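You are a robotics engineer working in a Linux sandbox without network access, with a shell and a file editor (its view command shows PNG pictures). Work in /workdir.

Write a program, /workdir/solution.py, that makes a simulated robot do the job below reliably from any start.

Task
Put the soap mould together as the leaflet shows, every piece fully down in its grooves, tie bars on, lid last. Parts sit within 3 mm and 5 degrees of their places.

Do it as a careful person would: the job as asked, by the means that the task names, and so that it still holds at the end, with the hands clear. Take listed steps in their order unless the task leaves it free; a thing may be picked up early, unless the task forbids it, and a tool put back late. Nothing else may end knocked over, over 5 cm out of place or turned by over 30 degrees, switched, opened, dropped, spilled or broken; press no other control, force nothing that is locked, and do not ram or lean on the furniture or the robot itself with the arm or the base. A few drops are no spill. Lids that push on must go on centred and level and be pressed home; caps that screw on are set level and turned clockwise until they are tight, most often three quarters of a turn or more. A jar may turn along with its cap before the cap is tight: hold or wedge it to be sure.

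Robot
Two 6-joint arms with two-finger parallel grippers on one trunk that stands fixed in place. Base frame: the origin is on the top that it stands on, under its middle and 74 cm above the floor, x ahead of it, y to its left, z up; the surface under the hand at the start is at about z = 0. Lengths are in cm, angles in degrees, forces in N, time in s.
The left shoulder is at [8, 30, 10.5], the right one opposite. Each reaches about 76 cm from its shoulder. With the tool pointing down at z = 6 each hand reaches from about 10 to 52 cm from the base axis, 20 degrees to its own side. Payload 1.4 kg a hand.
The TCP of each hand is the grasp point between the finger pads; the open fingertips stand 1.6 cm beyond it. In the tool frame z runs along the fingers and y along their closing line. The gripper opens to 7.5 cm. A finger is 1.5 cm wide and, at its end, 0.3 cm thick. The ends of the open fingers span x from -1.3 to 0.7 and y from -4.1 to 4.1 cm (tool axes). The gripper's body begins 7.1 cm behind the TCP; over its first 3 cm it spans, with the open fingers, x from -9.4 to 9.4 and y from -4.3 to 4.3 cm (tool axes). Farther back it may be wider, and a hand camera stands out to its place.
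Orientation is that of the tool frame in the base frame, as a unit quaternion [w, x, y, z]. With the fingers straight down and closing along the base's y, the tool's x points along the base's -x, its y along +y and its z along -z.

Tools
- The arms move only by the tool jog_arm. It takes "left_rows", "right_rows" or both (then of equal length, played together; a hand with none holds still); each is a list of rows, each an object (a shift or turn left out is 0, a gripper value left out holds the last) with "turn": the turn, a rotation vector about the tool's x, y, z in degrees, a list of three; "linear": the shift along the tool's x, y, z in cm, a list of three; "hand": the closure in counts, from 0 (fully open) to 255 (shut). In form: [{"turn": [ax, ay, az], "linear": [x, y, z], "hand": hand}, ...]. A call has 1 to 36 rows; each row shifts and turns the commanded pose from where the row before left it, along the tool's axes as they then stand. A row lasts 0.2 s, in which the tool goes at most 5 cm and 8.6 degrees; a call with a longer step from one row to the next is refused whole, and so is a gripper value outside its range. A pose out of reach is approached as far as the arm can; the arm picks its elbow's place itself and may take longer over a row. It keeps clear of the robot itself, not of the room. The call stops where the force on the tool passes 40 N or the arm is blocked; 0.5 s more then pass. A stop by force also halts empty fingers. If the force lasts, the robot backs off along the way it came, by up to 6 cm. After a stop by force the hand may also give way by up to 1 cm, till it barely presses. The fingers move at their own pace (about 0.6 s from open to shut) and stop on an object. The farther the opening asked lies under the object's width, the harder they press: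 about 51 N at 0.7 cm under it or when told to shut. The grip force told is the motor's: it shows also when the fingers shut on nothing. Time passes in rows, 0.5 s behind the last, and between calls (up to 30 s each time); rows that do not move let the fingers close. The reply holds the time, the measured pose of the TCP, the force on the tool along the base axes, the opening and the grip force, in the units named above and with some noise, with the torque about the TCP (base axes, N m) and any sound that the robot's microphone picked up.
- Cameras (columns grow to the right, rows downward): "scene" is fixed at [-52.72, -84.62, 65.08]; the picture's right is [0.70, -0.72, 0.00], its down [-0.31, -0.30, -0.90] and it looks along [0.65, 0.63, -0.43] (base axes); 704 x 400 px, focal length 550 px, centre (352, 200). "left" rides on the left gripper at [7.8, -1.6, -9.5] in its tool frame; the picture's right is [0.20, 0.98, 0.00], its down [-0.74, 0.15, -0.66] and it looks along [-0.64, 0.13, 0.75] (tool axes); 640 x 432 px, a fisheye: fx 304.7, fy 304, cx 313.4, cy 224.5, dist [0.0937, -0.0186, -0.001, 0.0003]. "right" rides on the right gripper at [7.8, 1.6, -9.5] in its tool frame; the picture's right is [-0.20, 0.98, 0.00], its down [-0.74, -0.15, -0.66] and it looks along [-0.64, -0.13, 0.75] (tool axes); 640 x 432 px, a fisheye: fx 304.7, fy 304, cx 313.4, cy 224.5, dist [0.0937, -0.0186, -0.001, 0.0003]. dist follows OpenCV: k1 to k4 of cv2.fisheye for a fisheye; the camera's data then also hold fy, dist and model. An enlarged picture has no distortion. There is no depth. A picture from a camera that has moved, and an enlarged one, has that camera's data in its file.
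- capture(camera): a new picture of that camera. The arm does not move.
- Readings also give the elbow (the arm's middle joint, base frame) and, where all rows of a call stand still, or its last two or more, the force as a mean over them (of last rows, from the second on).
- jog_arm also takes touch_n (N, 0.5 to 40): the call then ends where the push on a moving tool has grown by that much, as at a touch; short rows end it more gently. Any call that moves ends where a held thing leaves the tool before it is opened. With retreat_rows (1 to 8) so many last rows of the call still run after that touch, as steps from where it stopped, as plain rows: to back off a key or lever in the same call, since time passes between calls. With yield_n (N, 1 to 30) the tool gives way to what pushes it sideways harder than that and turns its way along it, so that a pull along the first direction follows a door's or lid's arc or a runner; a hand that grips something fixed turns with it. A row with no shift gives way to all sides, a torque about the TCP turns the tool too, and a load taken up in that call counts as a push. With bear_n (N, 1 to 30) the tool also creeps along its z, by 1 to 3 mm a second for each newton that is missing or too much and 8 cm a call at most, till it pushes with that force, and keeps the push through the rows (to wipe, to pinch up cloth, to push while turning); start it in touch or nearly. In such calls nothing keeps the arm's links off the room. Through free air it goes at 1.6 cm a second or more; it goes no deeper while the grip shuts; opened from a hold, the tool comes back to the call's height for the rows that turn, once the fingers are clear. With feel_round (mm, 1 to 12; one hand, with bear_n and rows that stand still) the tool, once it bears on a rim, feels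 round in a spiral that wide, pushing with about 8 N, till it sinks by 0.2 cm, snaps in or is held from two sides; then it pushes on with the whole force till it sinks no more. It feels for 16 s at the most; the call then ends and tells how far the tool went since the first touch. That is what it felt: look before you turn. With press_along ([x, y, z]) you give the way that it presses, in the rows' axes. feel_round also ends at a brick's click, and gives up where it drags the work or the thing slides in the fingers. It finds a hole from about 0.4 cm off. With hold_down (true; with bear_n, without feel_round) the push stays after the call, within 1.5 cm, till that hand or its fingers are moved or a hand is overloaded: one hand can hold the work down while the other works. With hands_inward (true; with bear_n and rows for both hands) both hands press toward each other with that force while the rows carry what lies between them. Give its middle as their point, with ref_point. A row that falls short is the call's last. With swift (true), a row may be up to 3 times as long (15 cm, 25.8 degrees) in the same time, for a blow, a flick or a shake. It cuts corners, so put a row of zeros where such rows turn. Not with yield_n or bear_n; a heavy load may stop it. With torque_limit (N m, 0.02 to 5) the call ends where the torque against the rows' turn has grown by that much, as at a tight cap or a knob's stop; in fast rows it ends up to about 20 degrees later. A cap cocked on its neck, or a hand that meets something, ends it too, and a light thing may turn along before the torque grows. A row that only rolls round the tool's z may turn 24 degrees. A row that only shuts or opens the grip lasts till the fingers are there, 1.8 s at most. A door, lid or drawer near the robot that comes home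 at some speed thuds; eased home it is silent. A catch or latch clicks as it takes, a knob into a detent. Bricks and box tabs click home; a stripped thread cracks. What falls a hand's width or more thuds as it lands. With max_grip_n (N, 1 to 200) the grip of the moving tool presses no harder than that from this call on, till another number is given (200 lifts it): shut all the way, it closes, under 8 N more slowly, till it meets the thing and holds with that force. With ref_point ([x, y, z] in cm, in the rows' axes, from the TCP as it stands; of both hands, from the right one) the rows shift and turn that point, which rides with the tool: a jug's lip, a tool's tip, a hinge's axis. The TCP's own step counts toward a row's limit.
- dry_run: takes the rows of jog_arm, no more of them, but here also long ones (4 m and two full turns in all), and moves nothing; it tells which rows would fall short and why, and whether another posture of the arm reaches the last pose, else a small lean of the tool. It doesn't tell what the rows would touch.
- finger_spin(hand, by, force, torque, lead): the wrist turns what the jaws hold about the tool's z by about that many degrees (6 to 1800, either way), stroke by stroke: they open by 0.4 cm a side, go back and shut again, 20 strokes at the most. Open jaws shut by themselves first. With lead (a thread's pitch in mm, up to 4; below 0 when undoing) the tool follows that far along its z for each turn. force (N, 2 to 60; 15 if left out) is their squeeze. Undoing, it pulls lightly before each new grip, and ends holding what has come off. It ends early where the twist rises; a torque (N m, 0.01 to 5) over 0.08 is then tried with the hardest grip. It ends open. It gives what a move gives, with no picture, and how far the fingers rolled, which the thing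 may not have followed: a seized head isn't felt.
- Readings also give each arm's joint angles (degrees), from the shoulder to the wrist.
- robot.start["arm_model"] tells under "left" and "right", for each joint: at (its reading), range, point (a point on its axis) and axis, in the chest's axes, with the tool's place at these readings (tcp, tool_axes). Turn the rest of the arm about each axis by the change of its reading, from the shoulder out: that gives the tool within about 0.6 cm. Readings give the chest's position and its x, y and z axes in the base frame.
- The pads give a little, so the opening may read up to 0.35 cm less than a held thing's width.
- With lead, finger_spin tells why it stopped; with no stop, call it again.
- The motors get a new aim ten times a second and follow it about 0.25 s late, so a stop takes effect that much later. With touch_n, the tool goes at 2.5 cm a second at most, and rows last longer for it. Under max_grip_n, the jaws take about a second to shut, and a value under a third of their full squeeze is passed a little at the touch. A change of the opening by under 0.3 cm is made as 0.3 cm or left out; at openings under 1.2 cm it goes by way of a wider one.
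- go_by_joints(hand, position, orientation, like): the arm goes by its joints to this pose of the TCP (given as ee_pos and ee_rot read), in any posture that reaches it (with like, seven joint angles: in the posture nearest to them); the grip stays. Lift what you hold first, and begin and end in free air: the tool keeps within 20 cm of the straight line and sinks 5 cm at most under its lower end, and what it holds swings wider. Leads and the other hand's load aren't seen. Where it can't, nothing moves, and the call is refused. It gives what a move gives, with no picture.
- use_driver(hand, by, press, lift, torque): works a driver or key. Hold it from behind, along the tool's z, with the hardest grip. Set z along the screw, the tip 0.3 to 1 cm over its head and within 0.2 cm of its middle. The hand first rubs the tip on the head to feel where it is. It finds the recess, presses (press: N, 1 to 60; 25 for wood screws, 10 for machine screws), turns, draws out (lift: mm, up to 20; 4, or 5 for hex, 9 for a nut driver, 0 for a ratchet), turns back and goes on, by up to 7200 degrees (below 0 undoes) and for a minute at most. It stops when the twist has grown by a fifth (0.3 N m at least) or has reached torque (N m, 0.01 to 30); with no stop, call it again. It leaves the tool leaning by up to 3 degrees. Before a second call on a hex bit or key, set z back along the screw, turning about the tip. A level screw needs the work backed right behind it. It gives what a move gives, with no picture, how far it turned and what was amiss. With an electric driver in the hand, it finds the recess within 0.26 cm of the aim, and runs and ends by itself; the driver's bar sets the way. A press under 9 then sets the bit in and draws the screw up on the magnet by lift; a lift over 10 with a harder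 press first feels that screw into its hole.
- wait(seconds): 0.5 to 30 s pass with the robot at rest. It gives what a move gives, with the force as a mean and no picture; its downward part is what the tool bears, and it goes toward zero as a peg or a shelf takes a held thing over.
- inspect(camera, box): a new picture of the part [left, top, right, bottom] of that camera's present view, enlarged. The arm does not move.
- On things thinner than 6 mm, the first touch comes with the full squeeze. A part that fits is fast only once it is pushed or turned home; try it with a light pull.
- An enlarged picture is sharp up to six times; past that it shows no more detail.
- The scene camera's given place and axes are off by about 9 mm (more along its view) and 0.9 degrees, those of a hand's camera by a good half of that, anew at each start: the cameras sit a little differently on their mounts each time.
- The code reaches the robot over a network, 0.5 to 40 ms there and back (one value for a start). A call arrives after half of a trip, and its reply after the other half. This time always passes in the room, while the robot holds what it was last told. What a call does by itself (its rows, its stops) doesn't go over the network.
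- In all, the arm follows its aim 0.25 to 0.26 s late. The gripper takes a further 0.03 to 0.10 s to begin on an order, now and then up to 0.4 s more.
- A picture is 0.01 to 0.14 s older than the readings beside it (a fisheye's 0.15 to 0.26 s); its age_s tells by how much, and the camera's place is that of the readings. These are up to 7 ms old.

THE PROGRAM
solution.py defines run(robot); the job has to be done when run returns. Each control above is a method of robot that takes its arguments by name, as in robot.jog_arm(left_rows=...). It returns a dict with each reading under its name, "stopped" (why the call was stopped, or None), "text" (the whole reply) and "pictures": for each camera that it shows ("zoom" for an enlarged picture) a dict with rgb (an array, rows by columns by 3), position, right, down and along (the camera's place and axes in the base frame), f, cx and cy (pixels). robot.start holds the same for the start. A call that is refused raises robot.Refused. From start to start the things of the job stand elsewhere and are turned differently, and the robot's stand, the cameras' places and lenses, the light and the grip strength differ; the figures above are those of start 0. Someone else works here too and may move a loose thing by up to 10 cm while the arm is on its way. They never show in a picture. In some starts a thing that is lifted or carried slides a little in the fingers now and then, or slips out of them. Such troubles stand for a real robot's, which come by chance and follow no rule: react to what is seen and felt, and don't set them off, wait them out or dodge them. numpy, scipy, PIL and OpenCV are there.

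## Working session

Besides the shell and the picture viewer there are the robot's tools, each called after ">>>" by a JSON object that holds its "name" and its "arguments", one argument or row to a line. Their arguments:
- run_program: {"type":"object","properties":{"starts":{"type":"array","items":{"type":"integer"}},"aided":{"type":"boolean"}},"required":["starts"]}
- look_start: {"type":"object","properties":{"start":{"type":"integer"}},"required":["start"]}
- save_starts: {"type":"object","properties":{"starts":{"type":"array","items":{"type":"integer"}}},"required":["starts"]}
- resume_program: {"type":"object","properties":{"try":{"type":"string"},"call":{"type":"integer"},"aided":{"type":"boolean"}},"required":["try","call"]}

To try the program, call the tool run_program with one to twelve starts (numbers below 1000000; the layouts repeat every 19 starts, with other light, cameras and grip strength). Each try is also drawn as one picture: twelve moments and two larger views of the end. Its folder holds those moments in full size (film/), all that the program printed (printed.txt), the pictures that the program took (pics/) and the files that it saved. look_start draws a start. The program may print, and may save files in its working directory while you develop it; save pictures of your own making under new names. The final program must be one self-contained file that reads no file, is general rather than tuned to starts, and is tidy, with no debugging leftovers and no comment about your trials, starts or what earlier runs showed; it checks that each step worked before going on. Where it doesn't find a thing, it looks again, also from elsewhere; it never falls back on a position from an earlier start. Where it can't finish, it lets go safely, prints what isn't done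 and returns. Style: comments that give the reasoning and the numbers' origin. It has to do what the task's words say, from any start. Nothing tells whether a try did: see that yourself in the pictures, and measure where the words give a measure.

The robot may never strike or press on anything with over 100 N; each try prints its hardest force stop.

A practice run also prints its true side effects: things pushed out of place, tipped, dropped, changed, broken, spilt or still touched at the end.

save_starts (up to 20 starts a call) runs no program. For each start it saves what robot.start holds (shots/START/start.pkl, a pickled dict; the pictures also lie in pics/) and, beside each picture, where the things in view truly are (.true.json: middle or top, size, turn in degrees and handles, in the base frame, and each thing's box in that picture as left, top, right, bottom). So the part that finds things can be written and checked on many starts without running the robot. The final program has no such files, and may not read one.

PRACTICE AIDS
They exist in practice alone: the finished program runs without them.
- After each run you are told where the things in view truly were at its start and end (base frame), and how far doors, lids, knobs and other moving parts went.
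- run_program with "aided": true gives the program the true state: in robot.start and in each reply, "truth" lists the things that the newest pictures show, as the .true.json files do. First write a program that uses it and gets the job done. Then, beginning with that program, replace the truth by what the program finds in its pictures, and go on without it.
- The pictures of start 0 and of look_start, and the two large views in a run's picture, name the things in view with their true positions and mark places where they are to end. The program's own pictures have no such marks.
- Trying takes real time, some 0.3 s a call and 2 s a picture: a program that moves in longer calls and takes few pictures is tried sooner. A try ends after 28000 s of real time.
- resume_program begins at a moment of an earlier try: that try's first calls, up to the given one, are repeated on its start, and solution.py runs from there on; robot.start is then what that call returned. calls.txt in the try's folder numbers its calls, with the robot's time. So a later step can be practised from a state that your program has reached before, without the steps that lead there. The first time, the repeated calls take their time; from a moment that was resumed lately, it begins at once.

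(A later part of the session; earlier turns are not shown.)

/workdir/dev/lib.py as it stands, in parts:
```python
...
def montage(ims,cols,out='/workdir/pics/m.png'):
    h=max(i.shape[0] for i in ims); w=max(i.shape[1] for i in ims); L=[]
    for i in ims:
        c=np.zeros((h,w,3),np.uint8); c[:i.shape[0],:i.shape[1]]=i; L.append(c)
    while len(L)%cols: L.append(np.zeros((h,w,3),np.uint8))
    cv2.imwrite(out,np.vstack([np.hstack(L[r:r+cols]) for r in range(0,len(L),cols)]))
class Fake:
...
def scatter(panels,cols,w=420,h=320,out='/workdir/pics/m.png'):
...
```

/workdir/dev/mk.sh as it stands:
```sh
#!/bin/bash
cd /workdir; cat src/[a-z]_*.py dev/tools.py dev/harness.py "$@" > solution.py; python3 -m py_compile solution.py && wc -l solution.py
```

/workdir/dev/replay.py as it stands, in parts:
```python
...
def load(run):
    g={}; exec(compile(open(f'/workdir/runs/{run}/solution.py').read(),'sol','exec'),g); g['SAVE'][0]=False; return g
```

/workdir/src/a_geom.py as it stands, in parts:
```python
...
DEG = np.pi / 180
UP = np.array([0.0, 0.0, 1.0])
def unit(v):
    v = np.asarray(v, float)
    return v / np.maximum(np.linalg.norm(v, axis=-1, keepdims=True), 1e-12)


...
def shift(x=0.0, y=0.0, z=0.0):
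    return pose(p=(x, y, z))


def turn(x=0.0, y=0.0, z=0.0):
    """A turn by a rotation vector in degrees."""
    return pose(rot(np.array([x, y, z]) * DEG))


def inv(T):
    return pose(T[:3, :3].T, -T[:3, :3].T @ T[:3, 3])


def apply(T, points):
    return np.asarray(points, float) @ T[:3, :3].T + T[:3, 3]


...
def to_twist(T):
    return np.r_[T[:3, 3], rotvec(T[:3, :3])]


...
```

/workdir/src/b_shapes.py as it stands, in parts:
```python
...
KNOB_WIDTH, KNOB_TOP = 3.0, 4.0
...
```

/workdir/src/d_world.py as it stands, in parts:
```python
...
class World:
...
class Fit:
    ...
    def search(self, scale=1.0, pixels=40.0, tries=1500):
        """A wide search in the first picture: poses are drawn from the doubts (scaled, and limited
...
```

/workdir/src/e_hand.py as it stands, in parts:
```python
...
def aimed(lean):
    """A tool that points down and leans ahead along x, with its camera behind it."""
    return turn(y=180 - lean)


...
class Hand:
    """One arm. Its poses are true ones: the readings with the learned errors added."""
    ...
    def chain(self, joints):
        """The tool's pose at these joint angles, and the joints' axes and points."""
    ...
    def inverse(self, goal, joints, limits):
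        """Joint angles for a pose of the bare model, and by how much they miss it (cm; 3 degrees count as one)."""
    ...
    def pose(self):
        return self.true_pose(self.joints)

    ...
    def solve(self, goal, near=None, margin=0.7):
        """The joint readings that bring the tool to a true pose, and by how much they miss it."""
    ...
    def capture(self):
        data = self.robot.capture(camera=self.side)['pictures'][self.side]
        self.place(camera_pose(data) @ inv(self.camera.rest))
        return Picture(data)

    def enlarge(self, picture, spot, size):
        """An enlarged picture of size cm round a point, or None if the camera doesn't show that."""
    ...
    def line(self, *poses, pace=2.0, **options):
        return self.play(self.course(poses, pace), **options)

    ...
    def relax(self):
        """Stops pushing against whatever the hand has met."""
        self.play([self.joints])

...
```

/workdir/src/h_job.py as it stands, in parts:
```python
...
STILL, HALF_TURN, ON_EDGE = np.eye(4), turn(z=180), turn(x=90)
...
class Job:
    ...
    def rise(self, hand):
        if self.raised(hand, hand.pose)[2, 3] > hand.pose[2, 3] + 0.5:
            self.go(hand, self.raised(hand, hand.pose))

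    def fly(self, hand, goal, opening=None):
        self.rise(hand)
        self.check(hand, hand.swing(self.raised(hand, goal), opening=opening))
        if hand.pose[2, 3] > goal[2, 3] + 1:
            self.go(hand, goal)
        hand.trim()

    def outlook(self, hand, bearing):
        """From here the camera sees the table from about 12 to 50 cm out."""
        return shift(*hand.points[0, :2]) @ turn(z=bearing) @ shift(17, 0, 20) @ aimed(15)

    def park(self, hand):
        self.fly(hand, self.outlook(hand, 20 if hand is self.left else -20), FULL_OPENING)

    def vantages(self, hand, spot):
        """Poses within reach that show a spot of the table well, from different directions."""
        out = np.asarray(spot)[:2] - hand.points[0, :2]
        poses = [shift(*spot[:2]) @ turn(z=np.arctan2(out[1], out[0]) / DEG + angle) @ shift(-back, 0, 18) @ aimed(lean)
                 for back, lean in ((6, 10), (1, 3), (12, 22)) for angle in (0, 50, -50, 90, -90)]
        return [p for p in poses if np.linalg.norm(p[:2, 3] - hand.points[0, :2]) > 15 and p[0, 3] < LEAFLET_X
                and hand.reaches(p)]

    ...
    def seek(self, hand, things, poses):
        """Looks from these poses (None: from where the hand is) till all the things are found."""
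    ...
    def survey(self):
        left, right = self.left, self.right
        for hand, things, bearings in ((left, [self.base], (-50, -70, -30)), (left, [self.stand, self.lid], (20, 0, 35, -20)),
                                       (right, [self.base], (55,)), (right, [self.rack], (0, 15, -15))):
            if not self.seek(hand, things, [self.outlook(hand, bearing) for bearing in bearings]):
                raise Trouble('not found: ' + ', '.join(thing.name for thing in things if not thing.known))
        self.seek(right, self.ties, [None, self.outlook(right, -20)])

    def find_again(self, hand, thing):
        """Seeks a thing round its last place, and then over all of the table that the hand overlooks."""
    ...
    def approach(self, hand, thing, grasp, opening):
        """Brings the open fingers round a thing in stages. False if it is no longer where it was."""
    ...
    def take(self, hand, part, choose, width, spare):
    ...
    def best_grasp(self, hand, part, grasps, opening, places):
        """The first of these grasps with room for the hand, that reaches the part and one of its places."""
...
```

```bash
cd /workdir; cat > dev/x6.py <<'E'
def _run(robot):
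    job=Job(robot); h=job.right; L=job.left; R=[]
    job.survey()
    rng=np.random.default_rng(int(robot.start['right_ee_pos'][2]*100))
    job.fly(h,job.outlook(h,-20))
    def dry(cmds):
        rows=[]; last=h.command
        for c in cmds:
            st=to_twist(inv(last)@c); rows.append({'linear':st[:3].tolist(),'turn':(st[3:]/DEG).tolist()}); last=c
        return robot.dry_run(right_rows=rows)
    k=0
    while k<150:
        r,b,hd,lean=rng.uniform(7,21),rng.uniform(-70,20),rng.uniform(-115,115),rng.uniform(-8,30)
        G=shift(6,-30)@turn(z=b)@shift(r,0,rng.uniform(2,4))@turn(z=hd)@aimed(lean)
        top=shift(z=10)@G
        q,m=h.inverse(G,h.solve(G)[0],h.limits)
        if m>.05: continue
        q1=h.inverse(top,q,h.limits)[0]
        rep=dry([h.chain(h.joints+(q1-h.joints)*s)[0] for s in(.25,.5,.75,1)]+[shift(z=z)@G for z in(7,4,2,0)])
        if k<4: print({a:b for a,b in rep.items()})
        R.append((G,q,rep['text'])); k+=1
    pickle.dump(R,open('x.pkl','wb'))
    # drag
    tie=min([t for t in job.ties if t.known],key=lambda t:t.pose[2,3])
    if len([t for t in job.ties if t.known])<2:
        tie=[t for t in job.ties if not t.known][0]; job.find_again(h,tie)
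    job.seek(h,[tie],job.vantages(h,tie.pose[:2,3])[:1])
    mid=apply(tie.pose,(0,0,.75)); top=apply(tie.pose,np.stack(np.meshgrid(*tie.shape.body.T),-1).reshape(-1,3))[:,2].max()
    d=unit(np.cross(tie.pose[:3,0],UP)); d*=np.sign(d@(mid-job.rack.pose[:3,3]))
    out=mid[:2]-h.points[0,:2]
    g=inv(tie.pose)@shift(*(mid-.3*d)[:2],top+.6)@turn(z=np.arctan2(out[1],out[0])/DEG)@aimed(20)@shift(-.7,0,-1.6)
    print('approach',job.approach(h,tie,g,0),tie.pose.round(2))
    T=tie.pose@g
    for p in (shift(z=-1.1),pose(p=1.5*d-1.1*UP),pose(p=3*d-1.1*UP),pose(p=4.5*d-1.1*UP)):
        h.line(p@T,pace=.5); h.capture(); print((h.pose[:3,3]-T[:3,3]).round(2),h.force,[(o['centre'],o['yaw'],o['tilt']) for o in robot.truth if o['name']=='tie bar' and o['centre'][0]>45])
    h.relax(); job.rise(h); h.capture(); print([(o['centre'],o['yaw'],o['tilt']) for o in robot.truth if o['name']=='tie bar'])
    # lid
    job.park(h)
    grasps=[flip@turn(z=a)@shift(z=2.8)@aimed(15) for a in(0,-30,30) for flip in(STILL,HALF_TURN)]
    job.take(L,job.lid,lambda:job.best_grasp(L,job.lid,grasps,5.7,[job.lid.pose]),KNOB_WIDTH,3.0)
    job.fly(L,shift(35,14,30)@turn(z=0)@inv(job.lid.local))
    for view in(shift(30,-12,22)@turn(z=80)@aimed(70),shift(24,-10,18)@turn(z=60)@aimed(75)):
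        job.fly(h,view); p=h.capture()
        for x in(-13,13):
            for y in(-4,4): h.enlarge(p,apply(job.lid.pose,(x,y,0)),6)
    pickle.dump((job.lid.pose,h.camera.pose),open('y.pkl','wb'))
E
dev/mk.sh dev/x6.py
```

```text
1736 solution.py
```

>>> {"name": "run_program", "arguments": {
  "starts": [2,6],
  "aided": true
}}

```text
start 2: the program ran to its end; ended at 76 s after 206 calls; force stops 0; side effects: mould lid is still touched; picture: runs/021_start2/film.png
truly, at the start (base frame, cm): soap mould base middle [32.5, 2.8, 1.3], turned 157.0 degrees; grooved side middle [34.3, 46.0, 6.0], turned 3.0 degrees; grooved side middle [34.6, 40.6, 6.0], turned -177.0 degrees; mould lid middle [35.2, 30.3, 3.4], turned 3.0 degrees; end board middle [50.5, -26.5, 4.4], turned 0.0 degrees; end board middle [45.9, -26.5, 4.4], turned 0.0 degrees; divider middle [41.3, -26.5, 4.2], turned 0.0 degrees; divider middle [36.7, -26.5, 4.2], turned 0.0 degrees; divider middle [32.1, -26.5, 4.2], turned 0.0 degrees; divider middle [27.5, -26.5, 4.2], turned 0.0 degrees; divider middle [22.9, -26.5, 4.2], turned 0.0 degrees; tie bar middle [22.1, -41.6, 2.2], turned -13.0 degrees; tie bar middle [55.9, -32.4, 1.1], turned 91.0 degrees; soap mould dividers board middle [36.5, -31.5, 1.5], turned -90.0 degrees; soap mould sides board middle [34.9, 36.1, 1.5], turned -87.0 degrees; leaflet middle [64.5, 2.0, 13.3], turned -90.0 degrees
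truly, at the end (base frame, cm): soap mould base middle [32.5, 2.8, 1.3], turned 157.0 degrees; grooved side middle [34.3, 46.0, 6.0], turned 3.0 degrees; grooved side middle [34.6, 40.6, 6.0], turned -177.0 degrees; mould lid middle [35.4, 15.2, 26.1], turned 2.0 degrees; end board middle [50.5, -26.5, 4.4], turned 0.0 degrees; end board middle [45.9, -26.5, 4.4], turned 0.0 degrees; divider middle [41.3, -26.5, 4.2], turned 0.0 degrees; divider middle [36.7, -26.5, 4.2], turned 0.0 degrees; divider middle [32.1, -26.5, 4.2], turned 0.0 degrees; divider middle [27.5, -26.5, 4.2], turned 0.0 degrees; divider middle [22.9, -26.5, 4.2], turned 0.0 degrees; tie bar middle [22.1, -41.6, 2.2], turned -13.0 degrees; tie bar middle [55.9, -32.4, 1.1], turned -179.0 degrees; soap mould dividers board middle [36.5, -31.5, 1.5], turned -90.0 degrees; soap mould sides board middle [34.9, 36.1, 1.5], turned -87.0 degrees; leaflet middle [64.5, 2.0, 13.3], turned -90.0 degrees
ze': [33.0, 1.4, 9.2], 'yaw': -177.0, 'tilt': 0, 'foot_top_z': [1.4, 10.6]}, {'name': 'mould lid', 'centre': [35.2, 30.3, 3.4], 'size': [27.8, 11.3, 4.0], 'yaw': 3.0, 'tilt': 0, 'foot_top_z': [1.4, 5.4]}, {'name': 'end board', 'centre': [50.5, -26.5, 4.4], 'size': [1.0, 9.6, 6.0], 'yaw': 0.0, 'tilt': 0, 'foot_top_z': [1.4, 7.4]}, {'name': 'end board', 'centre': [45.9, -26.5, 4.4], 'size': [1.0, 9.6, 6.0], 'yaw': 0.0, 'tilt': 0, 'foot_top_z': [1.4, 7.4]}, {'name': 'divider', 'centre': [41.3, -26.5, 4.2], 'size': [0.4, 9.6, 5.5], 'yaw': 0.0, 'tilt': 0, 'foot_top_z': [1.4, 6.9]}, {'name': 'divider', 'centre': [36.7, -26.5, 4.2], 'size': [0.4, 9.6, 5.5], 'yaw': 0.0, 'tilt': 0, 'foot_top_z': [1.4, 6.9]}, {'name': 'divider', 'centre': [32.1, -26.5, 4.2], 'size': [0.4, 9.6, 5.5], 'yaw': 0.0, 'tilt': 0, 'foot_top_z':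 [1.4, 6.9]}, {'name': 'divider', 'centre': [27.5, -26.5, 4.2], 'size': [0.4, 9.6, 5.5], 'yaw': 0.0, 'tilt': 0, 'foot_top_z': [1.4, 6.9]}, {'name': 'divider', 'centre': [22.9, -26.5, 4.2], 'size': [0.4, 9.6, 5.5], 'yaw': 0.0, 'tilt': 0, 'foot_top_z': [1.4, 6.9]}, {'name': 'tie bar', 'centre': [22.1, -41.6, 2.2], 'size': [2.2, 12.8, 1.5], 'yaw': -13.0, 'tilt': 0, 'foot_top_z': [1.4, 2.9]}, {'name': 'tie bar', 'centre': [55.9, -32.4, 1.1], 'size': [2.2, 12.8, 1.5], 'yaw': 91.0, 'tilt': 90, 'foot_top_z': [0.0, 2.2]}, {'name': 'soap mould dividers board', 'centre': [36.5, -31.5, 1.5], 'size': [23.0, 35.0, 3.0], 'yaw': -90.0, 'tilt': 0, 'foot_top_z': [0.0, 3.0]}, {'name': 'soap mould sides board', 'centre': [34.9, 36.1, 1.5], 'size': [25.0, 35.0, 3.0], 'yaw': -87.0, 'tilt': 0, 'foot_top_z': [0.0, 3.0]}], 'pictures': {}}
FIND 164 tie bar
approach True [[  0.11   0.96   0.26  53.67]
 [ -0.99   0.13  -0.07 -33.48]
 [ -0.1   -0.25   0.96   0.74]
 [  0.     0.     0.     1.  ]]
[-0.04 -0.01 -1.28] [-1.7  0.3  1.3] [([55.9, -32.4, 1.1], 91.0, 90)]
[ 1.36  0.15 -1.32] [-4.1  0.1  0.2] [([55.9, -32.4, 1.1], -179.0, 90)]
[ 2.87  0.39 -1.2 ] [-5.   0.7 -1.5] [([55.9, -32.4, 1.1], -179.0, 90)]
[ 4.34  0.66 -1.69] [-4.4 -0.7 -1.1] [([55.9, -32.4, 1.1], -179.0, 90)]
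[([22.1, -41.6, 2.2], -13.0, 0), ([55.9, -32.4, 1.1], -179.0, 90)]
SLID 204 lid [-0.14 -0.22 -1.29  0.04 -1.4   0.15]
206     self.check(hand, hand.swing(self.raised(hand, goal), opening=opening))
    ~~~~~~~~~~^^^^^^^^^^^^^^^^^^^^^^^^^^^^^^^^^^^^^^^^^^^^^^^^^^^^^^^^^^^^
  File "solution.py", line 1212, in check
    raise Trouble(f'the {hand.held.name} slipped out')
<run_path>.Trouble: the lid slipped out

start 6: the program ran to its end; ended at 79 s after 214 calls; force stops 0; side effects: mould lid is still touched; picture: runs/021_start6/film.png
truly, at the start (base frame, cm): soap mould base middle [30.6, 1.1, 1.3], turned -4.0 degrees; grooved side middle [40.4, 55.0, 6.0], turned -6.0 degrees; grooved side middle [39.8, 49.5, 6.0], turned 174.0 degrees; mould lid middle [35.8, 34.0, 3.4], turned -34.0 degrees; end board middle [50.9, -22.4, 4.4], turned 0.0 degrees; end board middle [46.3, -22.3, 4.4], turned 0.0 degrees; divider middle [41.7, -22.3, 4.2], turned 0.0 degrees; divider middle [37.1, -22.3, 4.2], turned 0.0 degrees; divider middle [32.5, -22.2, 4.2], turned 0.0 degrees; divider middle [27.9, -22.2, 4.2], turned 0.0 degrees; divider middle [23.3, -22.1, 4.2], turned 0.0 degrees; tie bar middle [33.3, -36.2, 2.2], turned -20.0 degrees; tie bar middle [50.2, -40.3, 0.8], turned -85.0 degrees; soap mould dividers board middle [36.8, -27.3, 1.5], turned -90.0 degrees; soap mould sides board middle [39.3, 45.0, 1.5], turned -96.0 degrees; leaflet middle [64.5, 7.0, 13.3], turned -90.0 degrees
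truly, at the end (base frame, cm): soap mould base middle [30.6, 1.1, 1.3], turned -4.0 degrees; grooved side middle [40.4, 55.0, 6.0], turned -6.0 degrees; grooved side middle [39.8, 49.5, 6.0], turned 174.0 degrees; mould lid middle [34.5, 14.5, 26.4], turned 0.0 degrees; end board middle [50.9, -22.4, 4.4], turned 0.0 degrees; end board middle [46.3, -22.3, 4.4], turned 0.0 degrees; divider middle [41.7, -22.3, 4.2], turned 0.0 degrees; divider middle [37.1, -22.3, 4.2], turned 0.0 degrees; divider middle [32.5, -22.2, 4.2], turned 0.0 degrees; divider middle [27.9, -22.2, 4.2], turned 0.0 degrees; divider middle [23.3, -22.1, 4.2], turned 0.0 degrees; tie bar middle [33.3, -36.2, 2.2], turned -20.0 degrees; tie bar middle [49.6, -45.5, 0.8], turned -108.0 degrees; soap mould dividers board middle [36.8, -27.3, 1.5], turned -90.0 degrees; leaflet middle [64.5, 7.0, 13.3], turned -90.0 degrees; soap mould sides board middle [39.3, 45.0, 1.5], turned -96.0 degrees
es the last pose from here)", 'truth': [{'name': 'soap mould base', 'centre': [30.6, 1.1, 1.3], 'size': [37.0, 15.0, 2.6], 'yaw': -4.0, 'tilt': 0, 'foot_top_z': [0.0, 2.6]}, {'name': 'grooved side', 'centre': [40.4, 55.0, 6.0], 'size': [33.0, 1.4, 9.2], 'yaw': -6.0, 'tilt': 0, 'foot_top_z': [1.4, 10.6]}, {'name': 'grooved side', 'centre': [39.8, 49.5, 6.0], 'size': [33.0, 1.4, 9.2], 'yaw': 174.0, 'tilt': 0, 'foot_top_z': [1.4, 10.6]}, {'name': 'mould lid', 'centre': [35.8, 34.0, 3.4], 'size': [27.8, 11.3, 4.0], 'yaw': -34.0, 'tilt': 0, 'foot_top_z': [1.4, 5.4]}, {'name': 'end board', 'centre': [50.9, -22.4, 4.4], 'size': [1.0, 9.6, 6.0], 'yaw': 0.0, 'tilt': 0, 'foot_top_z': [1.4, 7.4]}, {'name': 'end board', 'centre': [46.3, -22.3, 4.4], 'size': [1.0, 9.6, 6.0], 'yaw': 0.0, 'tilt': 0, 'foot_top_z': [1.4, 7.4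]}, {'name': 'divider', 'centre': [41.7, -22.3, 4.2], 'size': [0.4, 9.6, 5.5], 'yaw': 0.0, 'tilt': 0, 'foot_top_z': [1.4, 6.9]}, {'name': 'divider', 'centre': [37.1, -22.3, 4.2], 'size': [0.4, 9.6, 5.5], 'yaw': 0.0, 'tilt': 0, 'foot_top_z': [1.4, 6.9]}, {'name': 'divider', 'centre': [32.5, -22.2, 4.2], 'size': [0.4, 9.6, 5.5], 'yaw': 0.0, 'tilt': 0, 'foot_top_z': [1.4, 6.9]}, {'name': 'divider', 'centre': [27.9, -22.2, 4.2], 'size': [0.4, 9.6, 5.5], 'yaw': 0.0, 'tilt': 0, 'foot_top_z': [1.4, 6.9]}, {'name': 'divider', 'centre': [23.3, -22.1, 4.2], 'size': [0.4, 9.6, 5.5], 'yaw': 0.0, 'tilt': 0, 'foot_top_z': [1.4, 6.9]}, {'name': 'tie bar', 'centre': [33.3, -36.2, 2.2], 'size': [2.2, 12.8, 1.5], 'yaw': -20.0, 'tilt': 0, 'foot_top_z': [1.4, 2.9]}, {'name': 'tie bar', 'centre': [50.2, -40.3, 0.8], 'size': [2.2, 12.8, 1.5], 'yaw': -85.0, 'tilt': 0, 'foot_top_z': [0.0, 1.5]}, {'name': 'soap mould dividers board', 'centre': [36.8, -27.3, 1.5], 'size': [23.0, 35.0, 3.0], 'yaw': -90.0, 'tilt': 0, 'foot_top_z': [0.0, 3.0]}, {'name': 'soap mould sides board', 'centre': [39.3, 45.0, 1.5], 'size': [25.0, 35.0, 3.0], 'yaw': -96.0, 'tilt': 0, 'foot_top_z': [0.0, 3.0]}], 'pictures': {}}
approach True [[  1.    -0.07   0.01  50.02]
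 [  0.07   1.     0.   -40.55]
 [ -0.01  -0.     1.     0.03]
 [  0.     0.     0.     1.  ]]
[-0.13  0.07 -0.7 ] [-2.3  1.4  2.9] [([50.2, -40.3, 0.8], -85.0, 0)]
[-0.13 -1.27 -1.51] [-2.7  0.9 -0.8] [([50.0, -42.8, 0.8], -108.0, 0)]
[ 0.1  -2.74 -1.37] [-0.9 -0.6  0.9] [([49.8, -44.1, 0.8], -107.0, 0)]
[ 0.22 -4.25 -1.29] [-2.   1.4  0.5] [([49.6, -45.5, 0.8], -108.0, 0)]
[([33.3, -36.2, 2.2], -20.0, 0), ([49.6, -45.5, 0.8], -108.0, 0)]
```

```bash
cd /workdir; python3 - <<'E'
import pickle,numpy as np
for run in('021_start2','021_start6'):
    L=pickle.load(open(f'/workdir/runs/{run}/log.pkl','rb'))
    for i in range(len(L)-14,len(L)):
        n,a,r=L[i]
        t=[(o['centre'],o['tilt']) for o in r.get('truth',[]) if o['name']=='mould lid']
        if n!='inspect' and (i>len(L)-8): print(i,n,r.get('clock'),r.get('left_ee_pos'),r.get('left_width'),r.get('left_finger_force'),r.get('stopped'),t if n=='capture' else '')
    R=pickle.load(open(f'/workdir/runs/{run}/x.pkl','rb'))
    for G,q,t in R[:3]: print(t[:420])
    d=[r for n,a,r in L if n=='dry_run'][0]; print([k for k in d])
E
tail -n 6 runs/021_start6/printed.txt | cut -c1-200
```

```text
200 jog_arm 66.0 [34.79, 30.19, 5.35] 6.0 0.1 None 
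201 jog_arm 67.9 [34.79, 30.24, 5.34] 2.88 56.3 None 
202 jog_arm 69.4 [34.2, 30.16, 6.76] 2.68 57.2 None 
203 jog_arm 71.4 [33.92, 30.3, 15.71] 2.68 57.2 None 
204 capture None None None None None [([33.9, 30.2, 12.5], 2)]
205 jog_arm 73.8 [33.56, 30.32, 17.23] 2.68 56.7 None 
206 jog_arm 76.1 [34.55, 15.32, 29.69] 2.6 56.2 None 
right hand would fall short: row 4, 5, 6, 7, 8 (row 4: the arm would meet the robot's body; short by 1.3 cm and 7.0 degrees; no clear posture reaches the last pose from here; it does with the tool turned by [4.0, 30.0, -2.0] degrees about the base axes)
every row is in reach
right hand would fall short: row 8 (row 8: the arm would meet the robot's body; short by 1.7 cm and 0.0 degrees; no clear posture reaches the last pose from here; it does with the tool turned by [-14.0, 4.0, -5.0] degrees about the base axes)
['stopped', 'text', 'right hand would fall short', 'truth', 'pictures']
209 jog_arm 78.5 [34.46, 14.94, 27.27] 2.89 53.0 None 
210 capture None None None None None [([34.5, 14.5, 26.4], 13)]
right hand would fall short: row 4, 5, 6, 7, 8 (row 4: the arm would meet the robot's body; short by 1.3 cm and 8.0 degrees; no clear posture reaches the last pose from here; it does with the tool turned by [4.0, 30.0, -2.0] degrees about the base axes)
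every row is in reach
right hand would fall short: row 8 (row 8: the arm would meet the robot's body; short by 1.5 cm and 0.0 degrees; no clear posture reaches the last pose from here; it does with the tool turned by [-14.0, 4.0, -5.0] degrees about the base axes)
['stopped', 'text', 'right hand would fall short', 'truth', 'pictures']
[-0.13  0.07 -0.7 ] [-2.3  1.4  2.9] [([50.2, -40.3, 0.8], -85.0, 0)]
[-0.13 -1.27 -1.51] [-2.7  0.9 -0.8] [([50.0, -42.8, 0.8], -108.0, 0)]
[ 0.1  -2.74 -1.37] [-0.9 -0.6  0.9] [([49.8, -44.1, 0.8], -107.0, 0)]
[ 0.22 -4.25 -1.29] [-2.   1.4  0.5] [([49.6, -45.5, 0.8], -108.0, 0)]
[([33.3, -36.2, 2.2], -20.0, 0), ([49.6, -45.5, 0.8], -108.0, 0)]
```

```bash
cd /workdir; python3 - <<'E'
import pickle,numpy as np,cv2,glob
L=pickle.load(open(f'/workdir/runs/021_start6/log.pkl','rb'))
for i in range(198,len(L)):
    n,a,r=L[i]
    t=[(o['centre'],o['tilt']) for o in r.get('truth',[]) if o['name']=='mould lid']
    print(i,n,r.get('clock'),r.get('left_ee_pos'),r.get('left_width'),r.get('left_finger_force'),r.get('stopped'),t if n=='capture' else '')
f=sorted(glob.glob('runs/021_start6/pics/*.png'),key=lambda f:int(f.split('/')[-1].split('_')[0]))[-6:]
print(f)
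import sys; sys.path.insert(0,'dev')
from lib import *
ims=[cv2.imread(x) for x in f]; print([i.shape for i in ims])
montage([cv2.resize(i,None,fx=432/i.shape[0],fy=432/i.shape[0]) for i in ims],3)
E
```

```text
198 jog_arm 65.5 [35.21, 33.72, 5.51] 2.89 53.0 None 
199 jog_arm 67.5 [35.01, 33.57, 14.84] 2.89 53.0 None 
200 capture None None None None None [([34.8, 33.7, 13.7], 3)]
201 jog_arm 68.8 [34.66, 33.49, 15.44] 2.89 52.7 None 
202 jog_arm 71.3 [34.46, 14.95, 27.22] 2.89 53.5 None 
203 jog_arm 76.3 [34.46, 14.95, 27.26] 2.89 53.0 None 
204 capture None None None None None [([34.5, 14.5, 26.3], 13)]
205 inspect None None None None None 
206 inspect None None None None None 
207 inspect None None None None None 
208 inspect None None None None None 
209 jog_arm 78.5 [34.46, 14.94, 27.27] 2.89 53.0 None 
210 capture None None None None None [([34.5, 14.5, 26.4], 13)]
211 inspect None None None None None 
212 inspect None None None None None 
213 inspect None None None None None 
214 inspect None None None None None 
['runs/021_start6/pics/220_zoom.png', 'runs/021_start6/pics/222_right.png', 'runs/021_start6/pics/223_zoom.png', 'runs/021_start6/pics/224_zoom.png', 'runs/021_start6/pics/225_zoom.png', 'runs/021_start6/pics/226_zoom.png'][ WARN:0@0.320] global loadsave.cpp:275 findDecoder imread_('w'): can't open/read file: check file path/integrity
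[ WARN:0@0.320] global loadsave.cpp:275 findDecoder imread_('o'): can't open/read file: check file path/integrity
[ WARN:0@0.320] global loadsave.cpp:275 findDecoder imread_('r'): can't open/read file: check file path/integrity
[ WARN:0@0.320] global loadsave.cpp:275 findDecoder imread_('k'): can't open/read file: check file path/integrity
[ WARN:0@0.320] global loadsave.cpp:275 findDecoder imread_('d'): can't open/read file: check file path/integrity
[ WARN:0@0.320] global loadsave.cpp:275 findDecoder imread_('i'): can't open/read file: check file path/integrity
[ WARN:0@0.320] global loadsave.cpp:275 findDecoder imread_('r'): can't open/read file: check file path/integrity
[ WARN:0@0.320] global loadsave.cpp:275 findDecoder imread_('s'): can't open/read file: check file path/integrity
[ WARN:0@0.320] global loadsave.cpp:275 findDecoder imread_('r'): can't open/read file: check file path/integrity
[ WARN:0@0.320] global loadsave.cpp:275 findDecoder imread_('c'): can't open/read file: check file path/integrity
[ WARN:0@0.320] global loadsave.cpp:275 findDecoder imread_('h'): can't open/read file: check file path/integrity
[ WARN:0@0.320] global loadsave.cpp:275 findDecoder imread_('_'): can't open/read file: check file path/integrity
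[ WARN:0@0.320] global loadsave.cpp:275 findDecoder imread_('j'): can't open/read file: check file path/integrity
[ WARN:0@0.320] global loadsave.cpp:275 findDecoder imread_('o'): can't open/read file: check file path/integrity
[ WARN:0@0.320] global loadsave.cpp:275 findDecoder imread_('b'): can't open/read file: check file path/integrity
[ WARN:0@0.320] global loadsave.cpp:275 findDecoder imread_('p'): can't open/read file: check file path/integrity
[ WARN:0@0.320] global loadsave.cpp:275 findDecoder imread_('y'): can't open/read file: check file path/integrity
Traceback (most recent call last):
  File "<stdin>", line 11, in <module>
AttributeError: 'NoneType' object has no attribute 'shape'
```

View /workdir/pics/m.png

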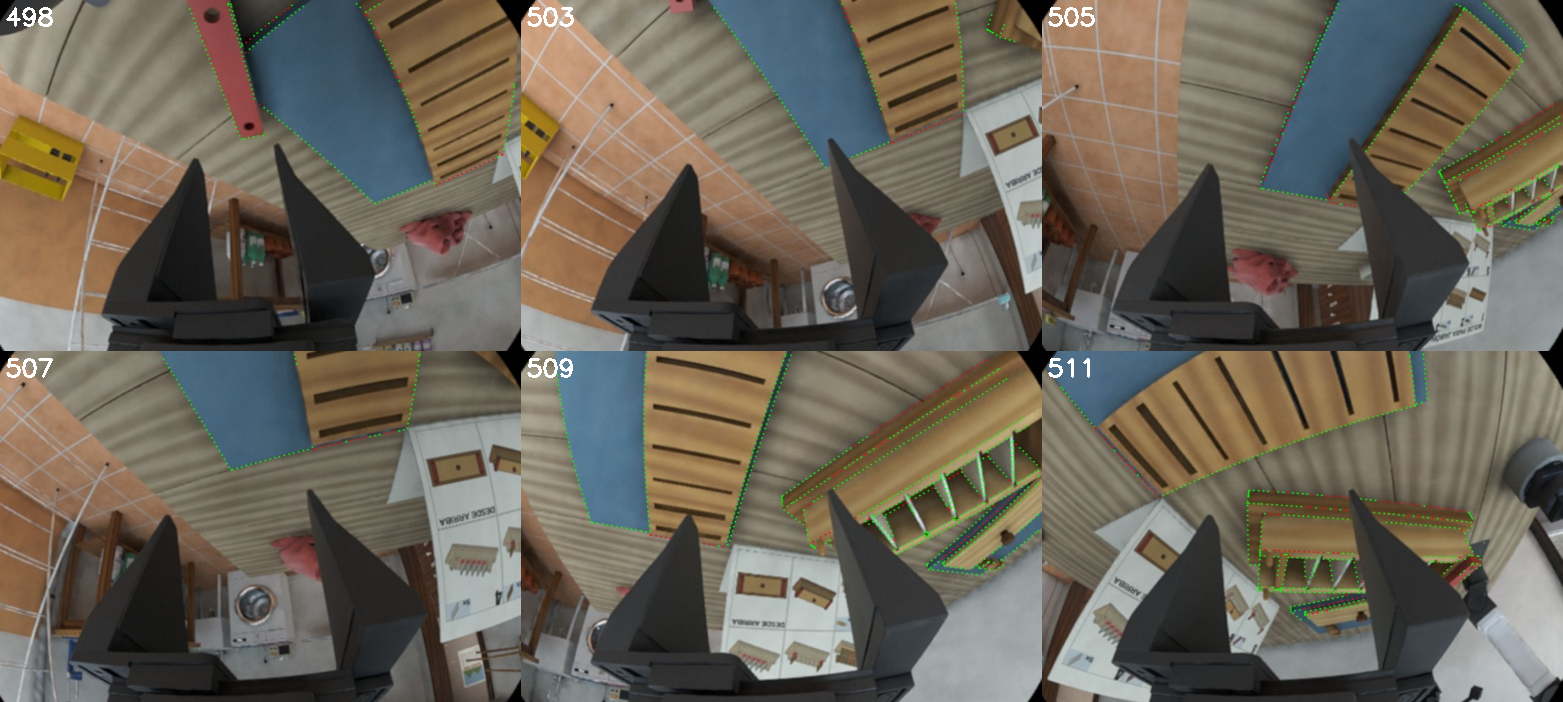

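```bash
cd /workdir; python3 - <<'E'
import sys; sys.path.insert(0,'dev')
from lib import *
F=sorted(glob.glob('runs/021_start6/pics/*.png'),key=lambda f:int(f.split('/')[-1].split('_')[0]))[-5:]
ims=[cv2.imread(x) for x in F]; print([i.shape for i in ims])
montage([cv2.resize(i,None,fx=340/i.shape[0],fy=340/i.shape[0]) for i in ims],3)
E
```

```text
[(432, 640, 3), (640, 640, 3), (640, 640, 3), (640, 640, 3), (640, 640, 3)]
```

View /workdir/pics/m.png

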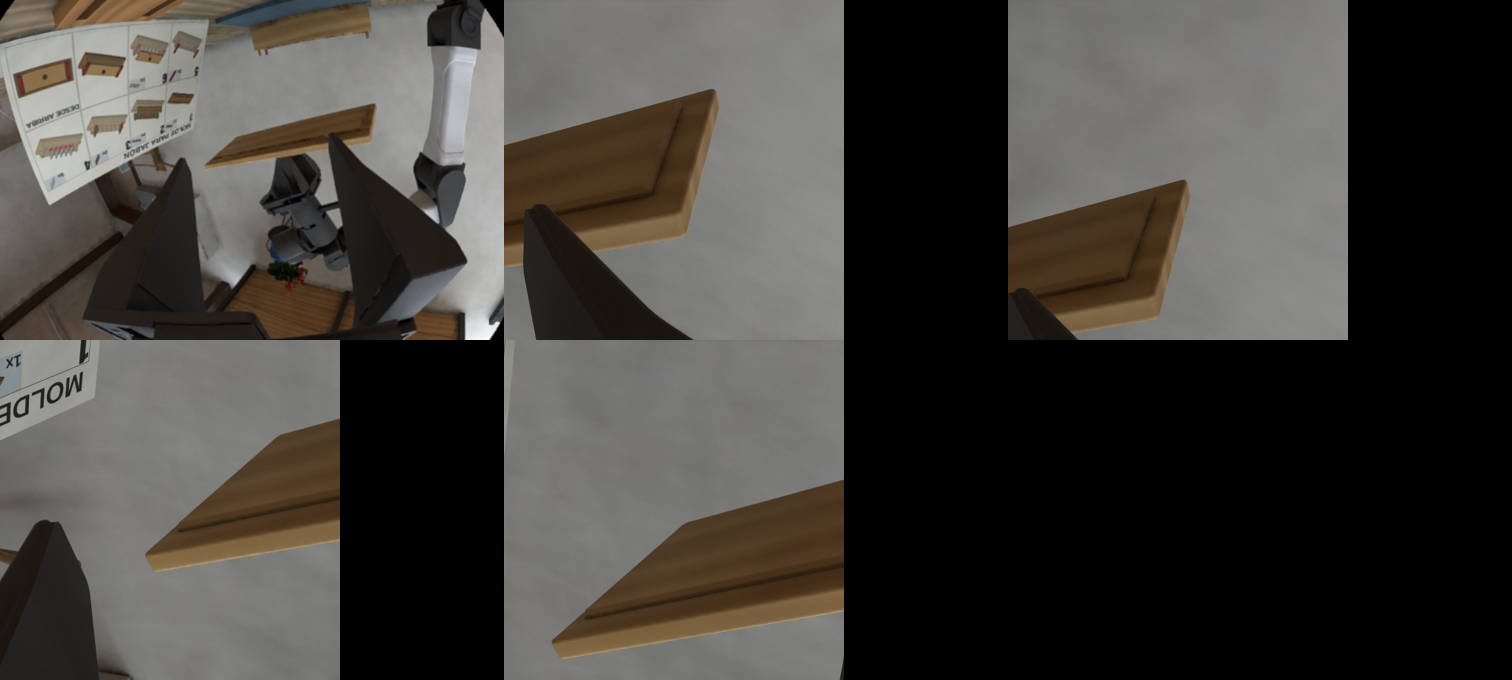

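```bash
cd /workdir; cat > dev/sc.py <<'E'
from lib import *
import re
R=pickle.load(open('/workdir/runs/021_start2/x.pkl','rb'))
st=pickle.load(open('/workdir/shots/2/start.pkl','rb')); h=Hand(World(),Fake(st),'right')
D=[]
for G,q,t in R:
    m=re.search(r'short: row ([\d, ]+)',t); bad=set(map(int,re.findall(r'\d+',m.group(1)))) if m else set()
    if bad&{1,2,3} or (m and 'body' not in t): continue
    for row,z in zip((4,5,6,7,8),(10,7,4,2,0)):
        T=shift(z=z)@G; qq,miss=h.inverse(T,q,h.limits)
        if miss<.05: D.append((T,qq,row in bad))
        if row in bad: break
y=np.array([d[2] for d in D]); print(len(D),y.sum())
def rad(T,p): w=apply(T,p); return np.linalg.norm(w[:2]-h.points[0,:2]),w[2]
P=[]
for name,p in(('cam',(7.8,1.6,-9.5)),('bar+',(9.4,0,-8)),('wrist',(0,0,-12))):
    a=np.array([rad(d[0],p) for d in D]); P.append((name,a[:,0],a[:,1],y,None))
Q=np.array([d[1] for d in D])/DEG
P+=[('j1 j3',Q[:,1],Q[:,2],y,None),('j5 camr',Q[:,5],P[0][1],y,None),('j1 camr',Q[:,1],P[0][1],y,None)]
scatter(P,3)
im=cv2.imread('/workdir/pics/m.png'); cv2.imwrite('/workdir/pics/m.png',cv2.erode(im,np.ones((2,2))))
E
cd dev; OMP_NUM_THREADS=1 python3 sc.py
```

```text
523 62
```

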